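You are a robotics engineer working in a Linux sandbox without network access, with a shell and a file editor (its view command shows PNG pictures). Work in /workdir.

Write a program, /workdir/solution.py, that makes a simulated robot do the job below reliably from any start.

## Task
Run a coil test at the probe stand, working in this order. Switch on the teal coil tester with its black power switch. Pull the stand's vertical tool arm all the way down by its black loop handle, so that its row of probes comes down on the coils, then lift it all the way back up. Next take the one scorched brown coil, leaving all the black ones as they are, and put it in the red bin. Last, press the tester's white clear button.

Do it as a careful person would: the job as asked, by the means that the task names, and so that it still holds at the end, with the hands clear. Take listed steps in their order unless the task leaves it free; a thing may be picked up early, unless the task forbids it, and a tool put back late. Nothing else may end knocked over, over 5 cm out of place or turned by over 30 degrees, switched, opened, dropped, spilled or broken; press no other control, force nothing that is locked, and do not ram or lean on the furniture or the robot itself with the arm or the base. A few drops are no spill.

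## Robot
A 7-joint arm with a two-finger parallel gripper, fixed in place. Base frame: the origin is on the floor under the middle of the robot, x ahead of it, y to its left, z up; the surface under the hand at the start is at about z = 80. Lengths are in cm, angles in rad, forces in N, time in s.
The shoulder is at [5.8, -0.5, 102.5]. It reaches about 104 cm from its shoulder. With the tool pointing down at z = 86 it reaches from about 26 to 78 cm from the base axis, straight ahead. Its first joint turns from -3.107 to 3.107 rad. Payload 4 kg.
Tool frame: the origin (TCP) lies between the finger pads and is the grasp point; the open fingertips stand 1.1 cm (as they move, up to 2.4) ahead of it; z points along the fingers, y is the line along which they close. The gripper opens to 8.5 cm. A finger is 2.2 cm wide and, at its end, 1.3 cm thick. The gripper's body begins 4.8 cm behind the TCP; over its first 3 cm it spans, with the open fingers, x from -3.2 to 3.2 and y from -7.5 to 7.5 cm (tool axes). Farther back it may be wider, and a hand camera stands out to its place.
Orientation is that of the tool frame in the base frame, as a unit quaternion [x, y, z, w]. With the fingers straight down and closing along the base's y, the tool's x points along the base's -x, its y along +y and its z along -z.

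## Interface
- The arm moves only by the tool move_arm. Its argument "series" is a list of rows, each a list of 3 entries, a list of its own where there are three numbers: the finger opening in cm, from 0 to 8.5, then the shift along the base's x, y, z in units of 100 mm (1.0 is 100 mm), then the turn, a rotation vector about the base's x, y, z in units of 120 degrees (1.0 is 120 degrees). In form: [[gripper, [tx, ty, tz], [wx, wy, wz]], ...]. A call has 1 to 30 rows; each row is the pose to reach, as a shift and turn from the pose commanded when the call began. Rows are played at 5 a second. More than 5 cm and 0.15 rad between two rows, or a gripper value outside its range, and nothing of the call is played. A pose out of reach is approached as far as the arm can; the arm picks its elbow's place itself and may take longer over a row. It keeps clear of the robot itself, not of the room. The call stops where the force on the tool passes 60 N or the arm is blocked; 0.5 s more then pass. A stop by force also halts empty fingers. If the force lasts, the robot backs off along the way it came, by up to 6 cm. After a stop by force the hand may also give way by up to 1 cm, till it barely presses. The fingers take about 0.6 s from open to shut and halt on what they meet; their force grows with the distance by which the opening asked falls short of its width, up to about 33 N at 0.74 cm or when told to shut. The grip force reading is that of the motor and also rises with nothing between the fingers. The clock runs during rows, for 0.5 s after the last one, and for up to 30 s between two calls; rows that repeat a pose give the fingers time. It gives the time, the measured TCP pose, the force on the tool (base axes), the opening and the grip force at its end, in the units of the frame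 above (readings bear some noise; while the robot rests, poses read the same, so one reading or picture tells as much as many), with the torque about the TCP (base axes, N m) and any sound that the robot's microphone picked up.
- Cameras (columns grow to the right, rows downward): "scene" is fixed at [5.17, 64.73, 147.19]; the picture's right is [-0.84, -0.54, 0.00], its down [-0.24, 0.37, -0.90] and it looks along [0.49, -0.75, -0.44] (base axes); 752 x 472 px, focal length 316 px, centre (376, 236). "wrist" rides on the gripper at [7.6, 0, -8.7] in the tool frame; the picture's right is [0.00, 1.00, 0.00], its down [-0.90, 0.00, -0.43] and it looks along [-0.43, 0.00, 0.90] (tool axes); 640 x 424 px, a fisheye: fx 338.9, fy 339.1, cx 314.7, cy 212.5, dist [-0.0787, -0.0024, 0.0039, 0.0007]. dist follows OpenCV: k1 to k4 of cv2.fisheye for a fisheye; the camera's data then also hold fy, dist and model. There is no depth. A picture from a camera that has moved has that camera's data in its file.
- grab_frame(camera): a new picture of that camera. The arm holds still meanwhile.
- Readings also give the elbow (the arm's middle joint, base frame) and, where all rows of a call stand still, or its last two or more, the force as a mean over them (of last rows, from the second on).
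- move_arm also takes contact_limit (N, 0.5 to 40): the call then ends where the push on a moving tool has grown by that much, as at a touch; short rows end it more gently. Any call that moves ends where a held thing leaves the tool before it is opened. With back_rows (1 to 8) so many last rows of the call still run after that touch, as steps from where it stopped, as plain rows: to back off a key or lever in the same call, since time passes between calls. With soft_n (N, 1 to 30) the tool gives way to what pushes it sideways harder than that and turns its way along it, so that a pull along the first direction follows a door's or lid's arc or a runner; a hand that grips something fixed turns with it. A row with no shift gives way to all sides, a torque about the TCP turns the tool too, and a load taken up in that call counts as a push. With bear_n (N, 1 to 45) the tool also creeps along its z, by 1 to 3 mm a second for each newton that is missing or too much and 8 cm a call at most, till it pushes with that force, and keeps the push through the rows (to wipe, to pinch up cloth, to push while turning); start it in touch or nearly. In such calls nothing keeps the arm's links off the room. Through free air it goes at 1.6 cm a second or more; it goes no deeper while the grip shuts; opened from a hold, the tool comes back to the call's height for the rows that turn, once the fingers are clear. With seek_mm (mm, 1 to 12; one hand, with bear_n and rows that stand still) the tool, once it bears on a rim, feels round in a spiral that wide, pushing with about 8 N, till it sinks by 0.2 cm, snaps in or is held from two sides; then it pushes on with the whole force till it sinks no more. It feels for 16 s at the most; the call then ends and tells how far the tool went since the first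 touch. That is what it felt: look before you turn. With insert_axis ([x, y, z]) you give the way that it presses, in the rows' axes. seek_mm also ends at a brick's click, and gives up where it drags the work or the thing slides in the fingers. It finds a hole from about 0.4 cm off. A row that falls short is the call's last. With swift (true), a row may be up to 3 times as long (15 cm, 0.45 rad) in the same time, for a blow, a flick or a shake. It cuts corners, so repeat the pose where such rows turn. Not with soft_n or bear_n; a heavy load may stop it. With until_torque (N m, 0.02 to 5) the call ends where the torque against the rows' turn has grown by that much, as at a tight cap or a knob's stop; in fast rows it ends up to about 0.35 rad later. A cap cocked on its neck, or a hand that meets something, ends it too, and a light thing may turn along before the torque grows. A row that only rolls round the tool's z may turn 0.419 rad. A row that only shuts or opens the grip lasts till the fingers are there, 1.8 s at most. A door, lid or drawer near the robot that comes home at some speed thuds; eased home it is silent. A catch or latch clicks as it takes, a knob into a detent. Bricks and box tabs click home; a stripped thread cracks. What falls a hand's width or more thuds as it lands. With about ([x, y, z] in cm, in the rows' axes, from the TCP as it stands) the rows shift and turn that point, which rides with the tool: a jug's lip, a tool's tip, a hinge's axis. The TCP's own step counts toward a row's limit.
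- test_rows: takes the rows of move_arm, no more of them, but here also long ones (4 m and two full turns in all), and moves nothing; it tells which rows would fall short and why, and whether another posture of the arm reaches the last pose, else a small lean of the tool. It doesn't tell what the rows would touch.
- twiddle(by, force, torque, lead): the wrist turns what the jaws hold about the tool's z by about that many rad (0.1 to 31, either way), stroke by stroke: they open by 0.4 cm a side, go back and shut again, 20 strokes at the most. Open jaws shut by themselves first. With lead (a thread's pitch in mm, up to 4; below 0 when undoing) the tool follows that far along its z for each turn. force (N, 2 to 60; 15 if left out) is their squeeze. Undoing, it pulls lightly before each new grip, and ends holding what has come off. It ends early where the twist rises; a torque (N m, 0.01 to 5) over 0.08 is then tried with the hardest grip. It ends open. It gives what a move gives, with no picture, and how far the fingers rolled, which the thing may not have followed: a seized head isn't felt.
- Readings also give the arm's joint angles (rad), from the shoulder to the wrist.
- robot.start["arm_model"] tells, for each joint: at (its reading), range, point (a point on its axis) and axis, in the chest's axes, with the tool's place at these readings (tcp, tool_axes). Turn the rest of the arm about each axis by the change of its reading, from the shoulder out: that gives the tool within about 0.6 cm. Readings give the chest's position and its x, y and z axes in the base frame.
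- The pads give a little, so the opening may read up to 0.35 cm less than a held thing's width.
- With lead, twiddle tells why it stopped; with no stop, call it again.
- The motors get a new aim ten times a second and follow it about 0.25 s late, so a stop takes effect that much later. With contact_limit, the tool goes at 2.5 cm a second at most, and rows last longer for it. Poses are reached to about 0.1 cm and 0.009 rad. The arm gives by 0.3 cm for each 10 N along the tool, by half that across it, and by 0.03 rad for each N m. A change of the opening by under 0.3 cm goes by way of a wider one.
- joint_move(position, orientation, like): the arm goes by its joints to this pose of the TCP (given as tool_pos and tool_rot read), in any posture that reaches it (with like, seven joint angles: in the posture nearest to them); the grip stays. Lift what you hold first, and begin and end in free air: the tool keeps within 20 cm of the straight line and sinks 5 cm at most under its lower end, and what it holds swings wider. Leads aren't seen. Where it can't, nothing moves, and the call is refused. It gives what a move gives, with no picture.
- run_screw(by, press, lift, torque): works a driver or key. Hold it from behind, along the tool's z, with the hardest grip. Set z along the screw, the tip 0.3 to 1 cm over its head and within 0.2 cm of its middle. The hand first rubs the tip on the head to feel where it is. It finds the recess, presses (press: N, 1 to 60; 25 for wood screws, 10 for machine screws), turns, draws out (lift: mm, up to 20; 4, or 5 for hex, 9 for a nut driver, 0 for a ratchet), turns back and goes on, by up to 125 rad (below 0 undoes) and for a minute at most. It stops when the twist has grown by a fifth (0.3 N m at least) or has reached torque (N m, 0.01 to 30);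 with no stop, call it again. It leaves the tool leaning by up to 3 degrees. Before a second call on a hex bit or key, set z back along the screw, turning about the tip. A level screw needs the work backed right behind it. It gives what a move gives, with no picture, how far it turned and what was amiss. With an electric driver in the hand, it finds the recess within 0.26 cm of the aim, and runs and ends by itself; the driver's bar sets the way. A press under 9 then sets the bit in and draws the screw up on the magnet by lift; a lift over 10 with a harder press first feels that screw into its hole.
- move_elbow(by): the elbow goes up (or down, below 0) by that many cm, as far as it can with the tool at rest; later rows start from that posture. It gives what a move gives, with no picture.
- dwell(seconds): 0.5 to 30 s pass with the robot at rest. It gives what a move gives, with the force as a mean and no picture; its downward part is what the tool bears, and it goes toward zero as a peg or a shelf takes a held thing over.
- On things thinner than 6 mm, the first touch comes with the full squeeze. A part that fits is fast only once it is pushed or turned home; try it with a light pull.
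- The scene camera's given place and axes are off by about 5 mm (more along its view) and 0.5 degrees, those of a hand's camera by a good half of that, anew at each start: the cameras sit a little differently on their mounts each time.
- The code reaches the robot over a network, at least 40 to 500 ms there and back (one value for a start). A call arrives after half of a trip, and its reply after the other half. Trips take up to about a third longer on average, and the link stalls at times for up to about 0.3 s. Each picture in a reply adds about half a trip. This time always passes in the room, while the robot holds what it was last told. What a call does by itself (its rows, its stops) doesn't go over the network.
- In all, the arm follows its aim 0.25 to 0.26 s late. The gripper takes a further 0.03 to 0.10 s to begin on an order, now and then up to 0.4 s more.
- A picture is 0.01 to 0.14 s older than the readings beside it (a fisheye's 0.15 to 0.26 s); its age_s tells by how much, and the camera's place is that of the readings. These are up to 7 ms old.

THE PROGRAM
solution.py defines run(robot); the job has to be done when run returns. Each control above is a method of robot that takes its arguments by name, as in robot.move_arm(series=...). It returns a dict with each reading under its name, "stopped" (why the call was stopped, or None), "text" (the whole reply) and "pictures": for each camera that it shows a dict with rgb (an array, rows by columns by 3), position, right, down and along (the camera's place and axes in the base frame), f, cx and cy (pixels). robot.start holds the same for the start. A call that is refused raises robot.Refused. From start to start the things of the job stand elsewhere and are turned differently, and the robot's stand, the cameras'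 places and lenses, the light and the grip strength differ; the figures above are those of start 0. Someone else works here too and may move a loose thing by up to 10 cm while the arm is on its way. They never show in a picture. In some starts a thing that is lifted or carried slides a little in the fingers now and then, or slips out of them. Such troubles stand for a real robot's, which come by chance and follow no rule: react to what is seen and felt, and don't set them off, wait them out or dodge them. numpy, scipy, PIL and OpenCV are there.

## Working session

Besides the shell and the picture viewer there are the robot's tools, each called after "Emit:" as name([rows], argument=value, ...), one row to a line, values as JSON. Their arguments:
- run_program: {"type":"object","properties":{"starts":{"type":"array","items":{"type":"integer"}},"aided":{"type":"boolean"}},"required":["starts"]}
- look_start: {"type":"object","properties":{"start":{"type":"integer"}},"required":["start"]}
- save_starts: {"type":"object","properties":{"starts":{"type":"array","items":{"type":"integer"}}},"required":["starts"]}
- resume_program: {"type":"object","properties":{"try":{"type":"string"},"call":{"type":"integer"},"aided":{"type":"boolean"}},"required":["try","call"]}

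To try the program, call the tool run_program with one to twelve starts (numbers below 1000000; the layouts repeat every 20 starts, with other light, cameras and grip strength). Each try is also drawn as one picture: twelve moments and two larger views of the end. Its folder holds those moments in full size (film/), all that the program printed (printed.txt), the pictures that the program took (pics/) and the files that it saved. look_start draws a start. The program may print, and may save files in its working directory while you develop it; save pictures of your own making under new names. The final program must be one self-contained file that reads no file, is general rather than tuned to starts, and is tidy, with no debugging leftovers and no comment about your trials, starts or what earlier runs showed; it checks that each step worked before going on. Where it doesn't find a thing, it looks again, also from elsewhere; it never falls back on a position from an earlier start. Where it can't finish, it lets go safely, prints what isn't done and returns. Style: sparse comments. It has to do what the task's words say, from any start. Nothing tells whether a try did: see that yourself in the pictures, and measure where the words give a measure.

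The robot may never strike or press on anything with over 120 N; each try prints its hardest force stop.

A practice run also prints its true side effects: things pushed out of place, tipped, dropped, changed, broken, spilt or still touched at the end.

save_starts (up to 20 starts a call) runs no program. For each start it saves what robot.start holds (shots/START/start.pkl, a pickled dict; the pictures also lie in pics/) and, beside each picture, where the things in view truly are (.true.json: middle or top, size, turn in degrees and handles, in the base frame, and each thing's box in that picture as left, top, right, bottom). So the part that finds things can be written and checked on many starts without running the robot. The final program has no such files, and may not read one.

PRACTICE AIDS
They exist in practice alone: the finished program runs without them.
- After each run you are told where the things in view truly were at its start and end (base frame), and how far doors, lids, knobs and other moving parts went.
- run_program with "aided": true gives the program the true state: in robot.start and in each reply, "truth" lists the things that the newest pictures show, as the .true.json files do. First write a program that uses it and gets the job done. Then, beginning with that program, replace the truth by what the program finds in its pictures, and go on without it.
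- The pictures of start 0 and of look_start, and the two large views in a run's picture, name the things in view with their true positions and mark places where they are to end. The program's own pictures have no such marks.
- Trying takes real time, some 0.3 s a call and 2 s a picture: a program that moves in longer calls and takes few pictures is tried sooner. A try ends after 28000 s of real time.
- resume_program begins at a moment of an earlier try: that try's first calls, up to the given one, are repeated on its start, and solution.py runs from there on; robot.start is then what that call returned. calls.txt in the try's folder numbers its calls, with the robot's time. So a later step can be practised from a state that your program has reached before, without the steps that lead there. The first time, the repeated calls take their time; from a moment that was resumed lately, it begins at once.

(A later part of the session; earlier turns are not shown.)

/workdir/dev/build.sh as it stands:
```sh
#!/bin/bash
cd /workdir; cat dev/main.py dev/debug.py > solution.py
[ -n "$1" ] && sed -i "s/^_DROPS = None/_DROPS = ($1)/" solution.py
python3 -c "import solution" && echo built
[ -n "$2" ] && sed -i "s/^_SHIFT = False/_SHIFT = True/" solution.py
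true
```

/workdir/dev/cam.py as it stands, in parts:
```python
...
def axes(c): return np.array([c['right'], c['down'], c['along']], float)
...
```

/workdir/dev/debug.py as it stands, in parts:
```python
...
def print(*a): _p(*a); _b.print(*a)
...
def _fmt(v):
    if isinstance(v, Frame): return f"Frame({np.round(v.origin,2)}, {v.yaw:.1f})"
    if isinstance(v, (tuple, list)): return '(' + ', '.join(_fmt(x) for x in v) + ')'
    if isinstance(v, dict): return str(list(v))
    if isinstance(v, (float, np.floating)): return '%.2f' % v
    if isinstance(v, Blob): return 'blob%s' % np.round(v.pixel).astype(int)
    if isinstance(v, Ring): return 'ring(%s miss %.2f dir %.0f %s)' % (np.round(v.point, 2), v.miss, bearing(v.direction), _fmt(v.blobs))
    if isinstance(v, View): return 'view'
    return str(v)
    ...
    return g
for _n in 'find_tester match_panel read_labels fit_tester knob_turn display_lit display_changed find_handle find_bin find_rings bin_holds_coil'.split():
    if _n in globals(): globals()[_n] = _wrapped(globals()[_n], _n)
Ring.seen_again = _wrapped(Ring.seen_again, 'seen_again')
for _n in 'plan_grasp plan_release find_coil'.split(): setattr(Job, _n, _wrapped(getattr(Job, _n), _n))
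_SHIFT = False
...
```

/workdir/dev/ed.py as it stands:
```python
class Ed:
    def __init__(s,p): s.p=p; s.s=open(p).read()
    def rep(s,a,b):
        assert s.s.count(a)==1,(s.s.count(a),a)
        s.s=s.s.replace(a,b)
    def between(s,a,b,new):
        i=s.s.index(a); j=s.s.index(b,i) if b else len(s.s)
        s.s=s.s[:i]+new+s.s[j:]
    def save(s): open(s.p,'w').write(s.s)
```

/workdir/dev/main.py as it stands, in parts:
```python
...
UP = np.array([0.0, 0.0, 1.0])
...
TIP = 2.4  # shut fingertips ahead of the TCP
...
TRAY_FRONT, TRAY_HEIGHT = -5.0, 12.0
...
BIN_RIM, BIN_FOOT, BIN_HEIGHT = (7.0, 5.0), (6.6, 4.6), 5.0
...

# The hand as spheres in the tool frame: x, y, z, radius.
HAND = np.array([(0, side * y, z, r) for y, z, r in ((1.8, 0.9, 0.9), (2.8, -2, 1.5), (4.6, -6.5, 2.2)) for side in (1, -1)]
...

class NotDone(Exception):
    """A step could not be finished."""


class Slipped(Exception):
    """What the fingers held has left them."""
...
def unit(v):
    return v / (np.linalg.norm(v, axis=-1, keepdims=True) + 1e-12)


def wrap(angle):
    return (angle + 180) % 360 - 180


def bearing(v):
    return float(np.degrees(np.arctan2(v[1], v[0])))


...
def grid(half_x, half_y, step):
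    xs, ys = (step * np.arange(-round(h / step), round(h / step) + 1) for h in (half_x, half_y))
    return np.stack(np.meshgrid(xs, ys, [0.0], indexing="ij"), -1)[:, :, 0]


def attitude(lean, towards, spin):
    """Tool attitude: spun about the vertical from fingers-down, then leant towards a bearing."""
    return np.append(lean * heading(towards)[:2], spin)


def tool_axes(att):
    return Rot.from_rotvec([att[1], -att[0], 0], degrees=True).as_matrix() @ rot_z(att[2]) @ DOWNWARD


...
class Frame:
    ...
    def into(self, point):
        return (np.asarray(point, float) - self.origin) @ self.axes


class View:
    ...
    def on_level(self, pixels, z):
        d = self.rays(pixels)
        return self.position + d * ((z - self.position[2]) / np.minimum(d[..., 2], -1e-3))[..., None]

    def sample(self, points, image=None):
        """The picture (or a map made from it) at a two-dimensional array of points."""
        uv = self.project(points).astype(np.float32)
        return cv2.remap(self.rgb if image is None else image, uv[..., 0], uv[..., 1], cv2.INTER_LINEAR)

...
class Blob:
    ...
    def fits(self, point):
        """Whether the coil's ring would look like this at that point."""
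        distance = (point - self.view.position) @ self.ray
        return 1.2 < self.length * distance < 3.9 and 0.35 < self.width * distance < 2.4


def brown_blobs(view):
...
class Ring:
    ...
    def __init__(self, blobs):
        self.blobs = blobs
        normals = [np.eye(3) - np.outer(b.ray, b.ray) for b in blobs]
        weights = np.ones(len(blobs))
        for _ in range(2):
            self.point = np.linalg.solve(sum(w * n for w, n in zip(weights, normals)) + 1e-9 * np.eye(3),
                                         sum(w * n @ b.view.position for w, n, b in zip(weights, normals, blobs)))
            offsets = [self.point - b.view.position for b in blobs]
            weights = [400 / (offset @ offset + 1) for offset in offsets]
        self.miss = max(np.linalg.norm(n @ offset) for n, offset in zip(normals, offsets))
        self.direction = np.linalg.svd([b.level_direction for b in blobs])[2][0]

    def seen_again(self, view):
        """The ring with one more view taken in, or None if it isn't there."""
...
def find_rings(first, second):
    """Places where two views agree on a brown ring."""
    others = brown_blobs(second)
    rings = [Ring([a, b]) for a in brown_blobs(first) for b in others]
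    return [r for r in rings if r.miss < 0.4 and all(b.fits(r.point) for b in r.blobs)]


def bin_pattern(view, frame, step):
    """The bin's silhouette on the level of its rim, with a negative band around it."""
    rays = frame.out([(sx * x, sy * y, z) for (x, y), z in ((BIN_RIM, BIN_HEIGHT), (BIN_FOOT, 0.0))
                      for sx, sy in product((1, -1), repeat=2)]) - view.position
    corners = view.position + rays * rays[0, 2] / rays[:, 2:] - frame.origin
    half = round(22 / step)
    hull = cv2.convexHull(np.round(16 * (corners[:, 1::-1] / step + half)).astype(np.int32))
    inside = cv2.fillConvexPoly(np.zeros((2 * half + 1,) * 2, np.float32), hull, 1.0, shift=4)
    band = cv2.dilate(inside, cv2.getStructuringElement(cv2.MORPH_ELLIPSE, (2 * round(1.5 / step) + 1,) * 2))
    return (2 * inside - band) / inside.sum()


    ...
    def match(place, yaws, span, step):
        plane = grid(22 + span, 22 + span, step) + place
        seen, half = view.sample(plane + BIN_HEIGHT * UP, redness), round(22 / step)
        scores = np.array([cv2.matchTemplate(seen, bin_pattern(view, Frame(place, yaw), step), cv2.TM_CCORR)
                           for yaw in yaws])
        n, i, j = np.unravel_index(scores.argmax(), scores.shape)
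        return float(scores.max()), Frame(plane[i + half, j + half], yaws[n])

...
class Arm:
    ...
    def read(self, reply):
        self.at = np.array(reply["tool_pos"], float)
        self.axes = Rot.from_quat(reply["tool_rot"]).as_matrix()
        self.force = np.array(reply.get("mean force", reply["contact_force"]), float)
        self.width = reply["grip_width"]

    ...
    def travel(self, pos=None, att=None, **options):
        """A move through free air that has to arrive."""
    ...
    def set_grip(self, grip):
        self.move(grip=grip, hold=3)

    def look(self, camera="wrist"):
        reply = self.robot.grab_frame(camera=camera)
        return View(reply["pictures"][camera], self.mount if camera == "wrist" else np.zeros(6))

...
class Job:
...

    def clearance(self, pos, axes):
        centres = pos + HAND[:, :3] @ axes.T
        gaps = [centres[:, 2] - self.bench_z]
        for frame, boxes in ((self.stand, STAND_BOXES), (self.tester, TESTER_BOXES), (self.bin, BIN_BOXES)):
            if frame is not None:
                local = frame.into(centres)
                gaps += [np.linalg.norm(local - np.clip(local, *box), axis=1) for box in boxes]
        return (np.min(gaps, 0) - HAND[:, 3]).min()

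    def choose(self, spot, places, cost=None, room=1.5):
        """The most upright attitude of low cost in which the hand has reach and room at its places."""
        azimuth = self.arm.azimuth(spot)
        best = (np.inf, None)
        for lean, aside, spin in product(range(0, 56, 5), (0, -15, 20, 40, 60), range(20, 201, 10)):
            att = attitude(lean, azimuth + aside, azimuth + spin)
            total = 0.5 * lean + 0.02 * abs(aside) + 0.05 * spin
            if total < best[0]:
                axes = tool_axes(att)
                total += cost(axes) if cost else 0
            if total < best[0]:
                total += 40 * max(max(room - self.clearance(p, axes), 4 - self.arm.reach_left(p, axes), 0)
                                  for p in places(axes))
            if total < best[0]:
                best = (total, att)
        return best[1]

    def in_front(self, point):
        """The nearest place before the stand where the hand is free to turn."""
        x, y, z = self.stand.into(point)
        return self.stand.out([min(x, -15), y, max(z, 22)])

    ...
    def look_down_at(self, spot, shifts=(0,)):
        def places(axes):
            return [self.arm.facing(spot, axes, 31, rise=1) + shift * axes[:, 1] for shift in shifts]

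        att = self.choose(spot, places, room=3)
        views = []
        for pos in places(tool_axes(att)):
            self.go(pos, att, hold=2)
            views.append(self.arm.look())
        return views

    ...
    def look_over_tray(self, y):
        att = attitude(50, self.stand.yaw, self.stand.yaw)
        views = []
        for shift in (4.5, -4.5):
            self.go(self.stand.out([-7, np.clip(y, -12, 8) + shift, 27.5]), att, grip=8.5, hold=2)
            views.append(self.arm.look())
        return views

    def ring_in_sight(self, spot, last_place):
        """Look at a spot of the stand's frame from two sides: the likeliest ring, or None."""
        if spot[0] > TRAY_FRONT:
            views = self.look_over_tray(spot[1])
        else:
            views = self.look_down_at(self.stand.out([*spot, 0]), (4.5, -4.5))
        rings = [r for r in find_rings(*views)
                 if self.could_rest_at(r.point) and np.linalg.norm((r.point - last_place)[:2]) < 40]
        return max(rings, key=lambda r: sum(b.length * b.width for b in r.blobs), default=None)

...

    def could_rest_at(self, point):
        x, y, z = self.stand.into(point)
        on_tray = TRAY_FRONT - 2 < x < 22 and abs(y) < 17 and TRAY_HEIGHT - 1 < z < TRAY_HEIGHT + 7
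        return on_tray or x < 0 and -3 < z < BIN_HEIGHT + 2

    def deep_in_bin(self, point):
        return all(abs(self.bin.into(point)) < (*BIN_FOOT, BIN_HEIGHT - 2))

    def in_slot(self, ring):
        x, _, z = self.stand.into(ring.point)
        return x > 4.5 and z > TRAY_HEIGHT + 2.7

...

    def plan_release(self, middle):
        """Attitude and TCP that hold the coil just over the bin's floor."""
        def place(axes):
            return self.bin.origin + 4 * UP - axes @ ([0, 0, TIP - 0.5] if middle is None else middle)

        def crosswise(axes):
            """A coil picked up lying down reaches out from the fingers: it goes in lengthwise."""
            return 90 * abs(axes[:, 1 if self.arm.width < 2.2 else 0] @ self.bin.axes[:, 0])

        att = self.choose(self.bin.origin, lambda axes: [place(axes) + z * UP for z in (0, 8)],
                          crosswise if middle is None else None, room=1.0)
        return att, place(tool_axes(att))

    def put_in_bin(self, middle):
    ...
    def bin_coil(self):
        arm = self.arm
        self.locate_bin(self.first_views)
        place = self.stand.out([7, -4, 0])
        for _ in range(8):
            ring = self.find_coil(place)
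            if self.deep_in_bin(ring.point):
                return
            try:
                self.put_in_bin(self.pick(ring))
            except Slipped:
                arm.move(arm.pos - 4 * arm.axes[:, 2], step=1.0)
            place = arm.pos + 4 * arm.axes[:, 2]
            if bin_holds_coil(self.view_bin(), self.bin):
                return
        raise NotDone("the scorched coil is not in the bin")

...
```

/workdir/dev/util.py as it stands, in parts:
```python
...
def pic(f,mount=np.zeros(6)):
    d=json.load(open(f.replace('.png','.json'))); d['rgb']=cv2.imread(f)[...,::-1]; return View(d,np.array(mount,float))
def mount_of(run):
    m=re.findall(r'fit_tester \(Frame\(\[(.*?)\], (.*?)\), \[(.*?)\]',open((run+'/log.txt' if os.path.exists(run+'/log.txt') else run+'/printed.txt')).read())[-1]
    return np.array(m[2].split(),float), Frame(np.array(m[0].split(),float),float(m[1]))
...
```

View /tmp/m.png

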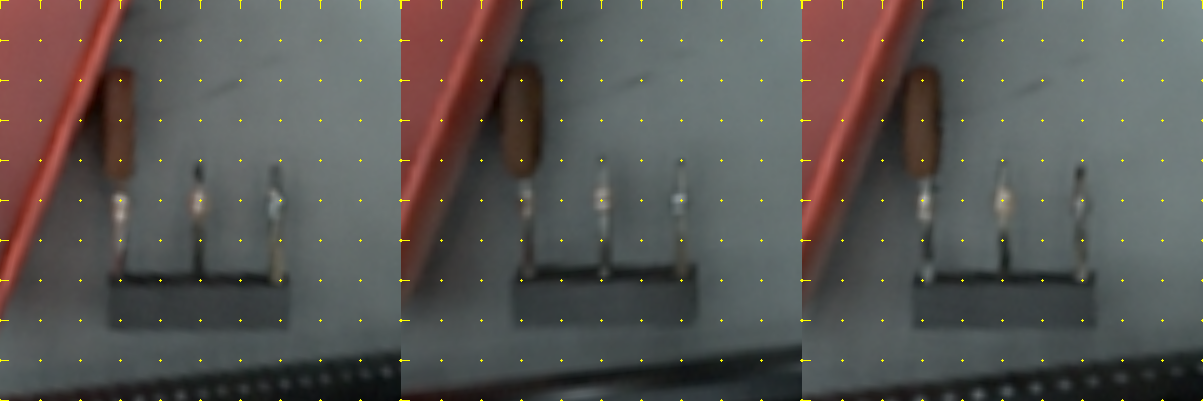

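```bash
cd /workdir && cp dev/main.py dev/main_v5.py && python3 - <<'E'
import sys; sys.path.insert(0,'dev')
from ed import Ed
e=Ed('dev/main.py')
e.rep('''# The hand as spheres''','''# A coil lying flat, measured from its ring with x towards its foot.
LYING_RING_HEIGHT = 1.0
FOOT_FROM_RING, FOOT_HALF_SIZE, FOOT_TO_POST_TIPS = (4.55, 2.0), (0.6, 2.25), 4.15

# The hand as spheres''')
e.rep('''def bin_pattern(view''','''class Comb:
    """The foot and posts of a coil lying flat: the best fit of a dark bar beside the place of its ring."""

    def __init__(self, views, ring_point):
        self.views, self.ring_point, self.score = views, ring_point, -1.0
        outward = np.array([(s, 0, 0) for s in (1, -1) for _ in range(4)] + [(0, s, 0) for s in (1, 1, -1, -1)])
        along = np.array([*np.linspace(-1.8, 1.8, 4)] * 2 + [-0.25, 0.25] * 2)[:, None]
        edge = outward * (*FOOT_HALF_SIZE, 0) + along * abs(outward)[:, [1, 0, 2]]
        shifts = grid(0.75, 0.75, 0.15).reshape(-1, 1, 3)
        shades = [view.shade() for view in views]
        for yaw, side in product(range(0, 360, 4), (1, -1)):
            ring = Frame(ring_point - 0.4 * UP, yaw)
            feet = shifts + np.multiply((*FOOT_FROM_RING, 0), (1, side, 0))
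            inside, outside = (np.array([view.sample(ring.out(feet + edge + d * outward), shade)
                                         for view, shade in zip(views, shades)]) for d in (-0.25, 0.4))
            scores = np.tanh((outside - inside) / 0.25).mean((0, 2)) - 0.03 * np.linalg.norm(shifts[:, 0], axis=1)
            if scores.max() > self.score:
                self.score, self.direction = scores.max(), ring.axes[:, 1]
                middle = [FOOT_HALF_SIZE[0] - FOOT_TO_POST_TIPS / 2, 0.25 * side, 0]
                self.point = ring.out(feet[scores.argmax(), 0] + middle)

    def seen_again(self, view):
        comb = Comb([view], self.ring_point)
        return comb if comb.score > 0.5 and np.linalg.norm(comb.point - self.point) < 1.5 else None


def find_combs(views, bench_z):
    """Coils lying on the bench whose ring shows in at least one of the views."""
    places = [(blob, view.on_level(blob.pixel, bench_z + LYING_RING_HEIGHT)) for view in views for blob in brown_blobs(view)]
    return [comb for comb in (Comb(views, place) for blob, place in places if blob.fits(place)) if comb.score > 0.0]


def bin_pattern(view''')
e.save()
E
cat > /tmp/b.py <<'E'
import sys; sys.path.insert(0,'/workdir/dev')
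from util import *
import ast
def pics_with_truth(run):
    L=open(run+'/log.txt').read().split('\n')
    files=sorted(f for f in glob.glob(run+'/pics/*.png') if not f.split('/')[-1].startswith('000'))
    out=[];k=-1
    for l in L:
        if re.match(r'\d+ picture',l): k+=1; out.append([files[k] if k<len(files) else None,None,l])
        m=re.match(r'\s+truth coil part (\[.*\]) (\S+) (\S+)',l)
        if m: out[-1][1]=(np.array(ast.literal_eval(m.group(1))),float(m.group(2)),float(m.group(3)))
    return out
if __name__=='__main__':
  run='runs/014_start408'; m,T=mount_of(run)
  V={n:pic(f'{run}/pics/{n}_wrist.png',m) for n in '093 095 097 100 102 104 107 109 111 113 116 118 120 124'.split()}
  ns=list(V)
  for a,b in zip(ns[::2],ns[1::2]):
    t=time.time(); C=find_combs([V[a],V[b]],T.origin[2]-6.5)
    print(a,b,[(round(float(c.score),2),c.point.round(2).tolist(),round(bearing(c.direction))) for c in C],'%.1fs'%(time.time()-t))
  print('expect',Frame([21.7,-58,80.7],-52).out([1.07,0.25,0]))
  for run in sorted(glob.glob('runs/009_*')+glob.glob('runs/010_*')):
    P=pics_with_truth(run)
    idx=[i for i,p in enumerate(P) if p[1] is not None and abs(p[1][0][2]-80.7)<0.15]
    if not idx: continue
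    m,T=mount_of(run)
    for i in idx:
        f,(c,yaw,tilt),l=P[i]
        C=find_combs([pic(f,m)],T.origin[2]-6.5)
        print(f[5:],c,yaw,[(round(float(k.score),2),Frame(c,yaw).into(k.point).round(2).tolist(),round(wrap(2*(bearing(k.direction)-yaw))/2)) for k in C])
E
python3 /tmp/b.py
```

```text
093 095 [(0.89, [22.47, -58.86, 80.6], 38), (0.64, [109.22, -57.26, 80.6], 178), (0.49, [110.24, -54.91, 80.6], -130)] 0.6s
097 100 [(0.45, [110.92, -57.5, 80.6], 6), (0.62, [114.82, -54.05, 80.6], -150), (0.67, [117.61, -51.27, 80.6], -122)] 0.6s
102 104 [(0.31, [106.19, -64.49, 80.6], -126)] 0.2s
107 109 [(0.68, [111.94, -56.52, 80.6], -146), (0.67, [113.58, -54.8, 80.6], -146)] 0.4s
111 113 [] 0.0s
116 118 [(0.89, [22.58, -58.59, 80.6], 38), (0.88, [22.61, -58.48, 80.6], 38)] 0.4s
120 124 [(0.87, [22.68, -58.62, 80.6], 38), (0.52, [113.83, -50.61, 80.6], -110), (0.82, [108.17, -56.43, 80.6], 178)] 0.6s
expect [ 22.56 -58.69  80.7 ]
009_start303/pics/102_wrist.png [ 54.7 -38.3  80.7] -106.0 [(0.7, [-0.28, -1.12, 0.02], 4)]
009_start303/pics/105_wrist.png [ 54.7 -38.3  80.7] -106.0 [(0.75, [-0.34, -1.2, 0.02], 0)]
009_start303/pics/107_wrist.png [ 54.7 -38.3  80.7] -106.0 [(0.72, [0.07, -1.12, 0.02], 4)]
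009_start303/pics/109_wrist.png [ 54.7 -38.3  80.7] -106.0 [(0.64, [-0.73, -1.08, 0.02], 4)]
009_start303/pics/111_wrist.png [ 54.7 -38.3  80.7] -106.0 [(0.71, [-0.53, -0.78, 0.02], 0)]
009_start303/pics/114_wrist.png [ 54.7 -38.3  80.7] -106.0 [(0.69, [-0.5, -1.16, 0.02], 4)]
009_start303/pics/116_wrist.png [ 54.7 -38.3  80.7] -106.0 [(0.62, [-0.65, -1.13, 0.02], 4)]
010_start400/pics/085_wrist.png [ 46.1 -31.3  80.7] 11.0 [(0.85, [-0.09, 1.18, -0.02], -1)]
010_start400/pics/087_wrist.png [ 46.1 -31.3  80.7] 11.0 [(0.83, [-0.45, 1.7, -0.02], -1)]
010_start400/pics/089_wrist.png [ 46.1 -31.3  80.7] 11.0 [(0.81, [-0.34, 1.64, -0.02], -1), (0.54, [79.76, 67.45, -0.02], 19), (0.79, [81.35, 62.7, -0.02], 35)]
010_start400/pics/092_wrist.png [ 46.1 -31.3  80.7] 11.0 [(0.8, [-0.37, 1.15, -0.02], -1)]
010_start400/pics/094_wrist.png [ 46.1 -31.3  80.7] 11.0 [(0.7, [-0.25, 0.48, -0.02], -1)]
010_start405/pics/087_wrist.png [ 44.  -21.   80.7] 124.0 [(0.65, [-0.23, 1.36, -0.15], 2)]
010_start405/pics/089_wrist.png [ 44.  -21.   80.7] 124.0 [(0.61, [-0.59, 0.99, -0.15], -2), (0.6, [6.2, -87.15, -0.15], -34)]
010_start405/pics/091_wrist.png [ 44.  -21.   80.7] 124.0 [(0.59, [-0.37, 1.68, -0.15], 2)]
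010_start405/pics/094_wrist.png [ 44.  -21.   80.7] 124.0 [(0.83, [0.07, 1.1, -0.15], 2), (0.48, [0.3, -88.04, -0.15], -54)]
010_start405/pics/096_wrist.png [ 44.  -21.   80.7] 124.0 [(0.59, [-0.0, 1.01, -0.15], 2)]
010_start405/pics/098_wrist.png [ 44.  -21.   80.7] 124.0 [(0.59, [-0.56, 1.03, -0.15], -2)]
010_start405/pics/100_wrist.png [ 44.  -21.   80.7] 124.0 [(0.59, [0.32, 1.15, -0.15], 70)]
010_start412/pics/107_wrist.png [-12.  -76.1  80.7] -55.0 [(0.96, [-0.42, 2.17, -0.05], 1), (0.83, [54.95, 110.56, -0.05], 45), (0.65, [52.33, 108.43, -0.05], 37)]
010_start412/pics/110_wrist.png [-12.  -76.1  80.7] -55.0 [(0.91, [-0.28, 1.49, -0.05], 1), (0.36, [80.42, 30.57, -0.05], -19), (0.53, [97.1, 28.77, -0.05], -15)]
010_start412/pics/112_wrist.png [-12.  -76.1  80.7] -55.0 [(0.72, [-0.28, 1.58, -0.05], 1), (0.56, [98.45, 22.04, -0.05], 21)]
010_start412/pics/115_wrist.png [-12.  -76.1  80.7] -55.0 [(0.61, [-0.42, 0.87, -0.05], -7)]
010_start412/pics/118_wrist.png [-12.  -76.1  80.7] -55.0 [(0.69, [-0.34, 1.49, -0.05], 69)]
010_start419/pics/087_wrist.png [ 42.  -49.8  80.7] 145.0 [(0.54, [-27.95, -11.12, -0.13], 1)]
010_start419/pics/089_wrist.png [ 42.  -49.8  80.7] 145.0 [(0.79, [-0.27, -1.49, -0.13], 1), (0.43, [-69.1, -50.04, -0.13], 25)]
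010_start419/pics/092_wrist.png [ 42.  -49.8  80.7] 145.0 [(0.83, [-0.5, -1.22, -0.13], 1), (0.35, [-92.67, -70.0, -0.13], 25)]
010_start419/pics/094_wrist.png [ 42.  -49.8  80.7] 145.0 [(0.79, [-0.61, -1.04, -0.13], 1), (0.69, [-26.76, -6.19, -0.13], -43)]
010_start419/pics/096_wrist.png [ 42.  -49.8  80.7] 145.0 [(0.71, [-0.3, -0.86, -0.13], -7)]
```

```bash
cd /workdir && cat > /tmp/a.py <<'E'
import sys; sys.path.insert(0,'/workdir/dev')
from util import *
ims=[]
for run,c,yaw,ns in [('009_start303',[54.7,-38.3,80.7],-106,['105','116']),('010_start400',[46.1,-31.3,80.7],11,['087','094']),('010_start405',[44,-21,80.7],124,['089','091','098','100']),('010_start412',[-12,-76.1,80.7],-55,['107','115']),('010_start419',[42,-49.8,80.7],145,['089','096'])]:
  m,_=mount_of('runs/'+run)
  for n in ns:
    v=pic(f'runs/{run}/pics/{n}_wrist.png',m)
    im=v.sample(Frame(c,yaw).out(grid(6,6,0.04)))[...,::-1]; ims.append((255*(im/255)**.7).astype(np.uint8))
cv2.imwrite('/tmp/m.png',np.vstack([np.hstack(ims[k:k+4]) for k in (0,4,8)]))
E
python3 /tmp/a.py
```

```text
(no output)
```

View /tmp/m.png

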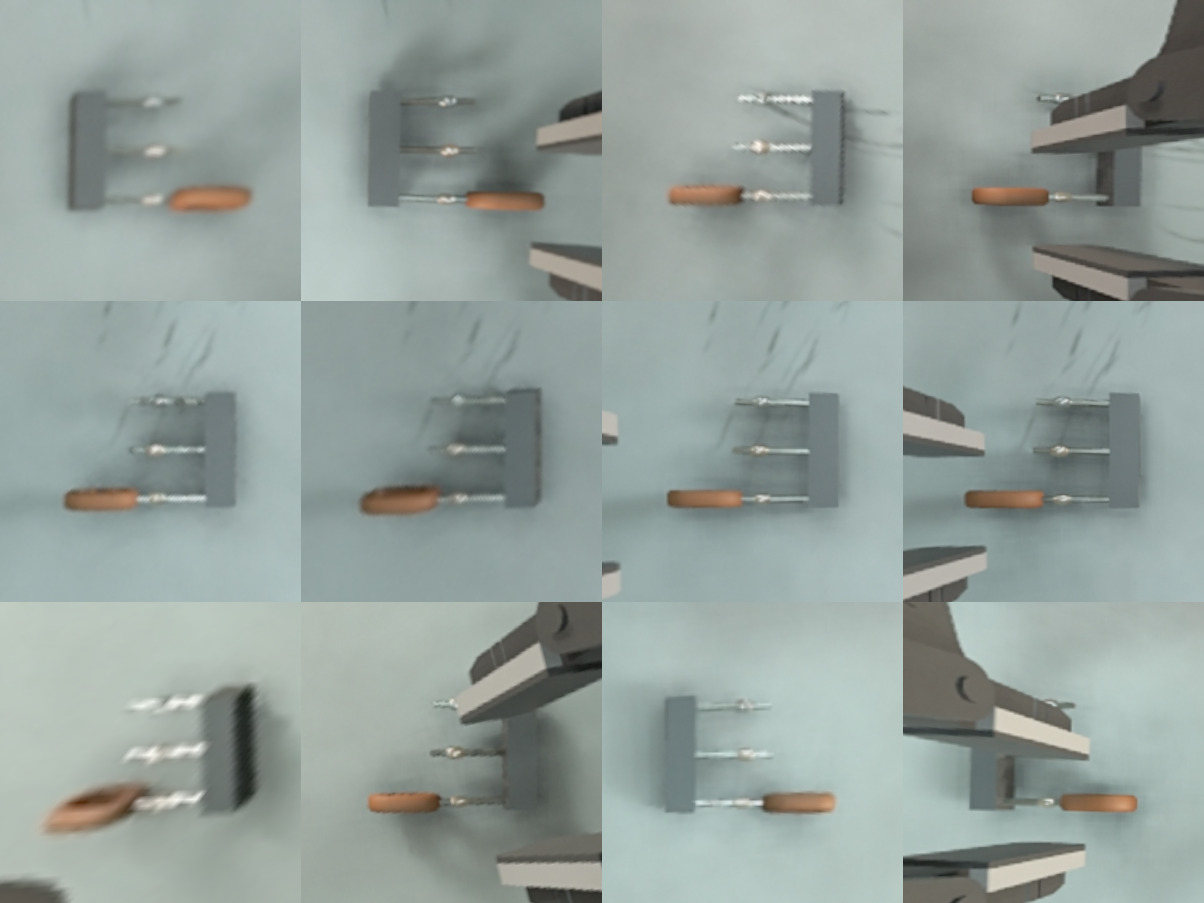

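```bash
cd /workdir && python3 - <<'E'
import sys; sys.path.insert(0,'dev')
from ed import Ed
e=Ed('dev/main.py')
e.between('''class Comb:''','''def bin_pattern(view''','''class Comb:
    """The foot and posts of a coil lying flat: the best fit of a dark bar and two wires beside its ring."""

    def __init__(self, views, ring_point):
        def contrast(images, higher, lower, scale):
            return np.mean([np.tanh((view.sample(ring.out(feet + higher), image)
                                     - view.sample(ring.out(feet + lower), image)) / scale).mean(1)
                            for view, image in zip(views, images)], 0)

        shades = [view.shade() for view in views]
        ridges = [cv2.GaussianBlur(abs(s - cv2.GaussianBlur(s, (0, 0), 2.0)), (0, 0), 1.0) for s in shades]
        outward = np.repeat([(1, 0, 0), (-1, 0, 0), (0, 1, 0), (0, -1, 0)], 2, 0)
        edge = (outward + np.tile([[0.45], [-0.45]], (4, 1)) * abs(outward)[:, [1, 0, 2]]) * (*FOOT_HALF_SIZE, 0)
        wires = np.array(list(product((-1.7, -2.2, -2.7), (-2, 0, 2), [0])))
        shifts = grid(0.6, 0.6, 0.15).reshape(-1, 1, 3)
        self.score = -1.0
        for yaw, side in product(range(0, 360, 4), (1, -1)):
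            ring = Frame(ring_point - 0.4 * UP, yaw)
            feet = shifts + np.multiply((*FOOT_FROM_RING, 0), (1, side, 0))
            scores = (contrast(shades, edge + 0.4 * outward, edge - 0.25 * outward, 0.15)
                      + contrast(ridges, wires, wires + [0, side, 0], 0.015)) / 2
            if scores.max() > self.score:
                self.score, self.direction = scores.max(), ring.axes[:, 1]
                middle = [FOOT_HALF_SIZE[0] - FOOT_TO_POST_TIPS / 2, 0.25 * side, 0]
                self.point = ring.out(feet[scores.argmax(), 0] + middle)


def find_combs(views, bench_z):
    """Coils lying on the bench whose ring shows in at least one of the views."""
    places = [(blob, view.on_level(blob.pixel, bench_z + LYING_RING_HEIGHT)) for view in views for blob in brown_blobs(view)]
    return [comb for comb in (Comb(views, place) for blob, place in places if blob.fits(place)) if comb.score > 0.0]


''')
e.save()
E
python3 /tmp/b.py
```

```text
093 095 [(0.99, [22.47, -58.86, 80.6], 38), (0.53, [105.76, -56.61, 80.6], 158), (0.54, [106.73, -58.86, 80.6], -102)] 0.7s
097 100 [(0.69, [113.31, -57.76, 80.6], -14), (0.52, [111.02, -57.22, 80.6], -158), (0.56, [115.01, -51.99, 80.6], -94)] 0.7s
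102 104 [(0.43, [107.1, -64.78, 80.6], -126)] 0.2s
107 109 [(0.54, [109.2, -57.58, 80.6], -170), (0.77, [110.09, -57.97, 80.6], -118)] 0.5s
111 113 [] 0.0s
116 118 [(0.98, [22.51, -58.64, 80.6], 42), (0.98, [22.54, -58.53, 80.6], 42)] 0.5s
120 124 [(0.98, [22.44, -58.8, 80.6], 38), (0.74, [113.73, -50.6, 80.6], -106), (0.69, [113.61, -57.82, 80.6], 78)] 0.7s
expect [ 22.56 -58.69  80.7 ]
009_start303/pics/102_wrist.png [ 54.7 -38.3  80.7] -106.0 [(0.94, [-0.2, -0.95, 0.02], 0)]
009_start303/pics/105_wrist.png [ 54.7 -38.3  80.7] -106.0 [(0.96, [-0.13, -1.06, 0.02], 4)]
009_start303/pics/107_wrist.png [ 54.7 -38.3  80.7] -106.0 [(0.96, [-0.15, -0.97, 0.02], 0)]
009_start303/pics/109_wrist.png [ 54.7 -38.3  80.7] -106.0 [(0.88, [-0.53, -0.87, 0.02], -4)]
009_start303/pics/111_wrist.png [ 54.7 -38.3  80.7] -106.0 [(0.91, [-0.43, -0.78, 0.02], -4)]
009_start303/pics/114_wrist.png [ 54.7 -38.3  80.7] -106.0 [(0.91, [-0.4, -0.98, 0.02], 0)]
009_start303/pics/116_wrist.png [ 54.7 -38.3  80.7] -106.0 [(0.9, [-0.3, -0.94, 0.02], -4)]
010_start400/pics/085_wrist.png [ 46.1 -31.3  80.7] 11.0 [(0.98, [-0.09, 1.18, -0.02], -1)]
010_start400/pics/087_wrist.png [ 46.1 -31.3  80.7] 11.0 [(0.99, [-0.15, 1.7, -0.02], -1)]
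010_start400/pics/089_wrist.png [ 46.1 -31.3  80.7] 11.0 [(0.95, [-0.28, 1.65, -0.02], 3), (0.8, [81.05, 66.16, -0.02], -49), (0.84, [78.71, 57.32, -0.02], -77)]
010_start400/pics/092_wrist.png [ 46.1 -31.3  80.7] 11.0 [(0.85, [-0.27, 0.15, -0.02], 11)]
010_start400/pics/094_wrist.png [ 46.1 -31.3  80.7] 11.0 [(0.81, [-0.12, 0.35, -0.02], 3)]
010_start405/pics/087_wrist.png [ 44.  -21.   80.7] 124.0 [(0.9, [-0.47, 1.22, -0.15], -2)]
010_start405/pics/089_wrist.png [ 44.  -21.   80.7] 124.0 [(0.89, [-0.03, 0.99, -0.15], 2), (0.69, [5.75, -86.8, -0.15], -22)]
010_start405/pics/091_wrist.png [ 44.  -21.   80.7] 124.0 [(0.86, [-0.31, 1.55, -0.15], 6)]
010_start405/pics/094_wrist.png [ 44.  -21.   80.7] 124.0 [(0.97, [-0.03, 1.09, -0.15], -2), (0.75, [2.65, -81.01, -0.15], 18)]
010_start405/pics/096_wrist.png [ 44.  -21.   80.7] 124.0 [(0.87, [-0.11, 0.99, -0.15], -2)]
010_start405/pics/098_wrist.png [ 44.  -21.   80.7] 124.0 [(0.9, [-0.11, 1.02, -0.15], -2)]
010_start405/pics/100_wrist.png [ 44.  -21.   80.7] 124.0 [(0.86, [-0.42, 1.02, -0.15], 2)]
010_start412/pics/107_wrist.png [-12.  -76.1  80.7] -55.0 [(1.0, [-0.31, 2.18, -0.05], -3), (0.77, [51.77, 112.96, -0.05], -15), (0.8, [50.32, 106.74, -0.05], -15)]
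010_start412/pics/110_wrist.png [-12.  -76.1  80.7] -55.0 [(0.95, [-0.28, 1.49, -0.05], 1), (0.55, [78.97, 24.86, -0.05], 77), (0.53, [96.25, 28.9, -0.05], 89)]
010_start412/pics/112_wrist.png [-12.  -76.1  80.7] -55.0 [(0.95, [-0.28, 1.58, -0.05], 1), (0.72, [99.65, 24.03, -0.05], 65)]
010_start412/pics/115_wrist.png [-12.  -76.1  80.7] -55.0 [(0.83, [-0.04, 0.82, -0.05], 1)]
010_start412/pics/118_wrist.png [-12.  -76.1  80.7] -55.0 [(0.84, [0.11, 2.18, -0.05], -15)]
010_start419/pics/087_wrist.png [ 42.  -49.8  80.7] 145.0 [(0.74, [-34.94, -6.4, -0.13], 29)]
010_start419/pics/089_wrist.png [ 42.  -49.8  80.7] 145.0 [(0.97, [-0.12, -1.64, -0.13], 1), (0.65, [-70.24, -50.42, -0.13], -27)]
010_start419/pics/092_wrist.png [ 42.  -49.8  80.7] 145.0 [(0.98, [-0.2, -1.22, -0.13], 1), (0.54, [-95.6, -68.13, -0.13], -23)]
010_start419/pics/094_wrist.png [ 42.  -49.8  80.7] 145.0 [(0.85, [-0.22, -0.29, -0.13], -7), (0.61, [-24.36, -10.25, -0.13], -55)]
010_start419/pics/096_wrist.png [ 42.  -49.8  80.7] 145.0 [(0.72, [-0.02, -1.0, -0.13], 1)]
```

```bash
cd /workdir && python3 - <<'E'
import sys; sys.path.insert(0,'dev')
from ed import Ed
e=Ed('dev/main.py')
e.between('''# A coil lying flat, measured''','''class NotDone''','''# A coil lying flat, measured from its ring with x towards its foot; y is to one side or the other.
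LYING_HEIGHT = 0.9
FOOT, FOOT_HALF_SIZE = np.array([4.55, 2.0, 0.0]), np.array([0.6, 2.25, 0.0])
# Where it can be gripped: place, the axis along the pads, width.
LYING_HOLDS = [((0, 0, 0), 0, 0.8), ((4.55, 2.0, 0), 0, 4.5), ((3.1, 2.25, 0), 1, 4.15)]

# The hand as spheres in the tool frame: x, y, z, radius. The first four part with the fingers.
HAND = np.array([(0, side * y, z, r) for y, z, r in ((1.4, 0.9, 0.9), (2.4, -2, 1.5), (4.6, -6.5, 2.2)) for side in (1, -1)]
                + [(7.8, 0, -10, 2.8), (0, 0, -8, 3.8), (0, 0, -13, 4.4), (0, 0, -19, 5), (0, 0, -25, 5), (0, 0, -31, 6.5)])


''')
e.rep('''        self.direction = np.linalg.svd([b.level_direction for b in blobs])[2][0]
''','''        self.direction = np.linalg.svd([b.level_direction for b in blobs])[2][0]
        self.width = max(b.width * np.linalg.norm(offset) for b, offset in zip(blobs, offsets))
''')
e.between('''class Comb:''','''def bin_pattern(view''','''class Hold:
    """A place to grip a coil that was made out as a whole, so that a closer look has nothing to add."""

    def __init__(self, point, direction, width):
        self.point, self.direction, self.width = point, direction, width

    def seen_again(self, _view):
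        return self


def match_lying_coil(views, ring_point):
    """Best match of the dark foot and its three posts beside a ring on the bench: (score, holds)."""
    def contrast(images, higher, lower, scale):
        return np.mean([np.tanh((view.sample(ring.out(feet + higher), image)
                                 - view.sample(ring.out(feet + lower), image)) / scale).mean(1)
                        for view, image in zip(views, images)], 0)

    shades = [view.shade() for view in views]
    ridges = [cv2.GaussianBlur(abs(s - cv2.GaussianBlur(s, (0, 0), 2.0)), (0, 0), 1.0) for s in shades]
    outward = np.repeat([(1, 0, 0), (-1, 0, 0), (0, 1, 0), (0, -1, 0)], 2, 0)
    edge = (outward + np.tile([[0.45], [-0.45]], (4, 1)) * abs(outward)[:, [1, 0, 2]]) * FOOT_HALF_SIZE
    posts = np.array(list(product((-1.7, -2.2, -2.7), (-2, 0, 2), [0])))
    shifts = grid(0.6, 0.6, 0.15).reshape(-1, 1, 3)
    best = (0.0, [])
    for yaw, side in product(range(0, 360, 3), (1, -1)):
        ring, mirror = Frame(ring_point, yaw), np.array([1, side, 1])
        feet = FOOT * mirror + shifts
        scores = (contrast(shades, edge + 0.4 * outward, edge - 0.25 * outward, 0.2)
                  + contrast(ridges, posts, posts + [0, side, 0], 0.02)) / 2 - 0.03 * np.linalg.norm(shifts[:, 0], axis=1)
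        if scores.max() > best[0]:
            best = (scores.max(), [Hold(ring.out(place * mirror + shifts[scores.argmax(), 0]), ring.axes[:, axis], width)
                                   for place, axis, width in LYING_HOLDS])
    return best


def find_holds(views, spot):
    """The holds on a coil lying flat near a spot of the bench; its ring need show in one view only."""
    places = [(b, view.on_level(b.pixel, spot[2] + LYING_HEIGHT)) for view in views for b in brown_blobs(view)]
    matches = [match_lying_coil(views, p) for b, p in places if b.fits(p) and np.linalg.norm(p - spot) < 15]
    return max([(0.72, [])] + matches, key=lambda match: match[0])[1]


''')
e.rep('''    def clearance(self, pos, axes):
        centres = pos + HAND[:, :3] @ axes.T
''','''    def clearance(self, pos, axes, width=1.0):
        """The room around the hand when it is open for a thing of that width."""
        centres = pos + HAND[:, :3] @ axes.T
        centres[:4] += np.outer(np.sign(HAND[:4, 1]), axes[:, 1]) * width / 2
''')
e.rep('''    def choose(self, spot, places, cost=None, room=1.5):
        """The most upright attitude of low cost in which the hand has reach and room at its places."""
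''','''    def choose(self, spot, places, cost=None, room=1.5, width=1.0):
        """The most upright attitude of low cost in which the hand has reach and room at its places: (cost, attitude)."""
''')
e.rep('self.clearance(p, axes), 4','self.clearance(p, axes, width), 4')
e.rep('''                best = (total, att)
        return best[1]
''','''                best = (total, att)
        return best
''')
e.rep('''        att = self.choose(spot, places, room=3)''','''        _, att = self.choose(spot, places, room=3)''')
e.rep('''        att = self.choose(self.bin.origin, lambda axes: [place(axes) + z * UP for z in (0, 8)],
                          crosswise if middle is None else None, room=1.0)''','''        _, att = self.choose(self.bin.origin, lambda axes: [place(axes) + z * UP for z in (0, 8)],
                             crosswise if middle is None else None, room=1.0, width=self.arm.width)''')
e.between('''    def ring_in_sight(''','''    def could_rest_at''','''    def hold_in_sight(self, spot, last_place):
        """Look at a spot of the stand's frame from two sides: the best place to grip the coil, or None."""
        if spot[0] > TRAY_FRONT:
            views = self.look_over_tray(spot[1])
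        else:
            views = self.look_down_at(self.stand.out([*spot, 0]), (4.5, -4.5))
            holds = find_holds(views, self.stand.out([*spot, 0]))
            if holds:
                return min(holds, key=lambda hold: self.choose_grasp(hold)[0] + 3 * hold.width)
        rings = [r for r in find_rings(*views)
                 if self.could_rest_at(r.point) and np.linalg.norm((r.point - last_place)[:2]) < 40]
        return max(rings, key=lambda r: sum(b.length * b.width for b in r.blobs), default=None)

    def find_coil(self, last_place):
        """Look for the coil on the tray and on the bench, nearest to where it was last first."""
        x, y, _ = self.stand.into(last_place)
        spots = [(2, -5), (2, 6), (2, -12), (min(x, -11), y), (-14, y - 18), (-14, y + 18), (-28, y)]
        for spot in sorted(spots, key=lambda s: np.hypot(s[0] - x, s[1] - y)):
            hold = self.hold_in_sight(spot, last_place)
            if isinstance(hold, Ring) and np.linalg.norm(self.stand.into(hold.point)[:2] - spot) > 12:
                hold = self.hold_in_sight(self.stand.into(hold.point)[:2], last_place)
            if hold:
                return hold
        raise NotDone("the scorched coil was not found")

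''')
e.between('''    def in_slot(self''','''    def plan_release''','''    def in_slot(self, hold):
        x, _, z = self.stand.into(hold.point)
        return x > 4.5 and z > TRAY_HEIGHT + 2.7

    def grasp_point(self, hold, axes):
        along = axes[:, 2]
        if self.in_slot(hold):
            return hold.point + self.stand.axes @ [0.7, 0, 0.25] - TIP * along
        # The fingertips straddle a lying coil with their lowest corners just clear of what it lies on.
        height = self.stand.into(hold.point)[2]
        depth = min(0.85, height - TRAY_HEIGHT * (height > TRAY_HEIGHT - 1) - 0.12)
        corner = 1.1 * abs(axes[2, 0]) + (1.1 + hold.width / 2) * abs(axes[2, 1])
        return hold.point + along * [0.9, 0.9, 0] - TIP * along + (corner - depth) * UP

    def choose_grasp(self, hold):
        def places(axes):
            return [self.grasp_point(hold, axes) + shift for shift in (0, 3.3 * UP, -8 * axes[:, 2])]

        def misfit(axes):
            return (45 + 20 * hold.width) * abs(axes[:, 1] @ hold.direction) + 120 * abs(axes[2, 1])

        return self.choose(hold.point, places, misfit, room=0.5, width=hold.width)

    def plan_grasp(self, hold):
        """Attitude, opening, and where in the tool frame an upright coil's middle will be (or None)."""
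        if self.in_slot(hold):
            return attitude(50, self.stand.yaw, self.stand.yaw), 2.6, np.array([1.5, 2.0, 4.0])
        _, att = self.choose_grasp(hold)
        return att, 1.9 + hold.width + 1.5 * abs(tool_axes(att)[:, 1] @ hold.direction), None

    def pick(self, hold):
        """Take the coil; returns the point of the tool frame to bring over the bin's middle."""
        arm = self.arm
        att, opening, middle = self.plan_grasp(hold)
        axes = tool_axes(att)
        for back, move in ((8, self.go), (3.5, arm.travel)):
            move(self.grasp_point(hold, axes) - back * axes[:, 2], att, grip=opening, hold=2)
            hold = hold.seen_again(arm.look())
            if hold is None:
                raise Slipped()
        if arm.move(self.grasp_point(hold, axes), step=0.5, hold=1, contact_limit=4):
            arm.move(arm.pos - 0.15 * axes[:, 2])
        arm.set_grip(0)
        if not 0.25 < arm.width < max(3.4, hold.width + 0.8):
            arm.set_grip(opening)
            raise Slipped()
        arm.carrying = True
        if hold.point[2] < self.bench_z + BIN_HEIGHT:
            arm.move(arm.pos + 1.5 * unit((hold.point - self.bin.origin) * [1, 1, 0]) + 6 * UP, step=0.7)
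        else:
            arm.move(arm.pos + self.stand.axes @ [-0.7, 0, 3.3], step=0.5)
        arm.travel(self.in_front(arm.pos), step=2.5)
        return middle

''')
e.rep('''            ring = self.find_coil(place)
            if self.deep_in_bin(ring.point):
                return
            try:
                self.put_in_bin(self.pick(ring))''','''            hold = self.find_coil(place)
            if self.deep_in_bin(hold.point):
                return
            try:
                self.put_in_bin(self.pick(hold))''')
e.save()
e=Ed('dev/debug.py')
e.rep("find_rings bin_holds_coil","find_rings match_lying_coil bin_holds_coil")
e.rep("    if isinstance(v, View)","    if isinstance(v, Hold): return 'hold(%s dir %.0f w %.1f)' % (np.round(v.point, 2), bearing(v.direction), v.width)\n    if isinstance(v, View)")
e.rep("'plan_grasp plan_release","'choose_grasp plan_grasp plan_release")
e.save()
E
sed -i 's/C=find_combs(\[V\[a\],V\[b\]\],T.origin\[2\]-6.5)/C=M([V[a],V[b]],T.origin[2]-6.5)/; s/C=find_combs(\[pic(f,m)\],T.origin\[2\]-6.5)/C=M([pic(f,m)],T.origin[2]-6.5)/' /tmp/b.py
python3 - <<'E'
s=open('/tmp/b.py').read()
s=s.replace("if __name__","""def M(views,z):
    out=[]
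    for v in views:
        for b in brown_blobs(v):
            p=v.on_level(b.pixel,z+LYING_HEIGHT)
            if b.fits(p) and np.linalg.norm((p-v.position)[:2])<45:
                sc,h=match_lying_coil(views,p); h[2].score=sc; out.append(h[2])
    return out
if __name__""")
open('/tmp/b.py','w').write(s)
E
python3 /tmp/b.py; dev/build.sh
```

```text
093 095 [(0.95, [22.3, -58.82, 80.9], 39)] 0.3s
097 100 [] 0.0s
102 104 [] 0.0s
107 109 [] 0.0s
111 113 [] 0.0s
116 118 [(0.95, [22.52, -58.51, 80.9], 42), (0.95, [22.56, -58.38, 80.9], 42)] 0.7s
120 124 [(0.94, [22.38, -58.68, 80.9], 39)] 0.4s
expect [ 22.56 -58.69  80.7 ]
009_start303/pics/102_wrist.png [ 54.7 -38.3  80.7] -106.0 [(0.9, [-0.02, -1.22, 0.32], 4)]
009_start303/pics/105_wrist.png [ 54.7 -38.3  80.7] -106.0 [(0.91, [-0.01, -1.19, 0.32], 1)]
009_start303/pics/107_wrist.png [ 54.7 -38.3  80.7] -106.0 [(0.92, [0.01, -1.11, 0.32], 1)]
009_start303/pics/109_wrist.png [ 54.7 -38.3  80.7] -106.0 [(0.83, [-0.56, -0.94, 0.32], -2)]
009_start303/pics/111_wrist.png [ 54.7 -38.3  80.7] -106.0 [(0.86, [-0.35, -1.0, 0.32], -2)]
009_start303/pics/114_wrist.png [ 54.7 -38.3  80.7] -106.0 [(0.85, [-0.35, -1.03, 0.32], -2)]
009_start303/pics/116_wrist.png [ 54.7 -38.3  80.7] -106.0 [(0.86, [-0.36, -1.02, 0.32], -5)]
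010_start400/pics/085_wrist.png [ 46.1 -31.3  80.7] 11.0 [(0.95, [-0.27, 1.15, 0.28], 1)]
010_start400/pics/087_wrist.png [ 46.1 -31.3  80.7] 11.0 [(0.95, [-0.52, 1.88, 0.28], -2)]
010_start400/pics/089_wrist.png [ 46.1 -31.3  80.7] 11.0 [(0.91, [-0.25, 1.51, 0.28], -5)]
010_start400/pics/092_wrist.png [ 46.1 -31.3  80.7] 11.0 [(0.79, [-0.33, 0.88, 0.28], 4)]
010_start400/pics/094_wrist.png [ 46.1 -31.3  80.7] 11.0 [(0.74, [-0.19, 0.84, 0.28], 4)]
010_start405/pics/087_wrist.png [ 44.  -21.   80.7] 124.0 [(0.86, [-0.5, 1.45, 0.15], 2)]
010_start405/pics/089_wrist.png [ 44.  -21.   80.7] 124.0 [(0.84, [-0.16, 1.08, 0.15], -1)]
010_start405/pics/091_wrist.png [ 44.  -21.   80.7] 124.0 [(0.84, [-0.46, 1.61, 0.15], -1)]
010_start405/pics/094_wrist.png [ 44.  -21.   80.7] 124.0 [(0.95, [0.04, 1.07, 0.15], -1)]
010_start405/pics/096_wrist.png [ 44.  -21.   80.7] 124.0 [(0.83, [-0.31, 1.14, 0.15], 2)]
010_start405/pics/098_wrist.png [ 44.  -21.   80.7] 124.0 [(0.86, [-0.15, 1.12, 0.15], -1)]
010_start405/pics/100_wrist.png [ 44.  -21.   80.7] 124.0 [(0.82, [-0.11, 1.37, 0.15], -4)]
010_start412/pics/107_wrist.png [-12.  -76.1  80.7] -55.0 []
010_start412/pics/110_wrist.png [-12.  -76.1  80.7] -55.0 [(0.91, [-0.43, 1.63, 0.25], 4)]
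010_start412/pics/112_wrist.png [-12.  -76.1  80.7] -55.0 [(0.9, [-0.41, 1.6, 0.25], 4)]
010_start412/pics/115_wrist.png [-12.  -76.1  80.7] -55.0 [(0.79, [-0.08, 1.26, 0.25], 7)]
010_start412/pics/118_wrist.png [-12.  -76.1  80.7] -55.0 [(0.78, [0.01, 2.04, 0.25], -14)]
010_start419/pics/087_wrist.png [ 42.  -49.8  80.7] 145.0 [(0.66, [-34.61, -6.33, 0.17], 29)]
010_start419/pics/089_wrist.png [ 42.  -49.8  80.7] 145.0 [(0.93, [-0.07, -1.66, 0.17], 2)]
010_start419/pics/092_wrist.png [ 42.  -49.8  80.7] 145.0 [(0.95, [-0.16, -1.28, 0.17], 2)]
010_start419/pics/094_wrist.png [ 42.  -49.8  80.7] 145.0 [(0.79, [-0.26, -0.65, 0.17], -7), (0.62, [-24.34, -10.05, 0.17], -55)]
010_start419/pics/096_wrist.png [ 42.  -49.8  80.7] 145.0 [(0.71, [0.01, -1.9, 0.17], -67)]
built
```

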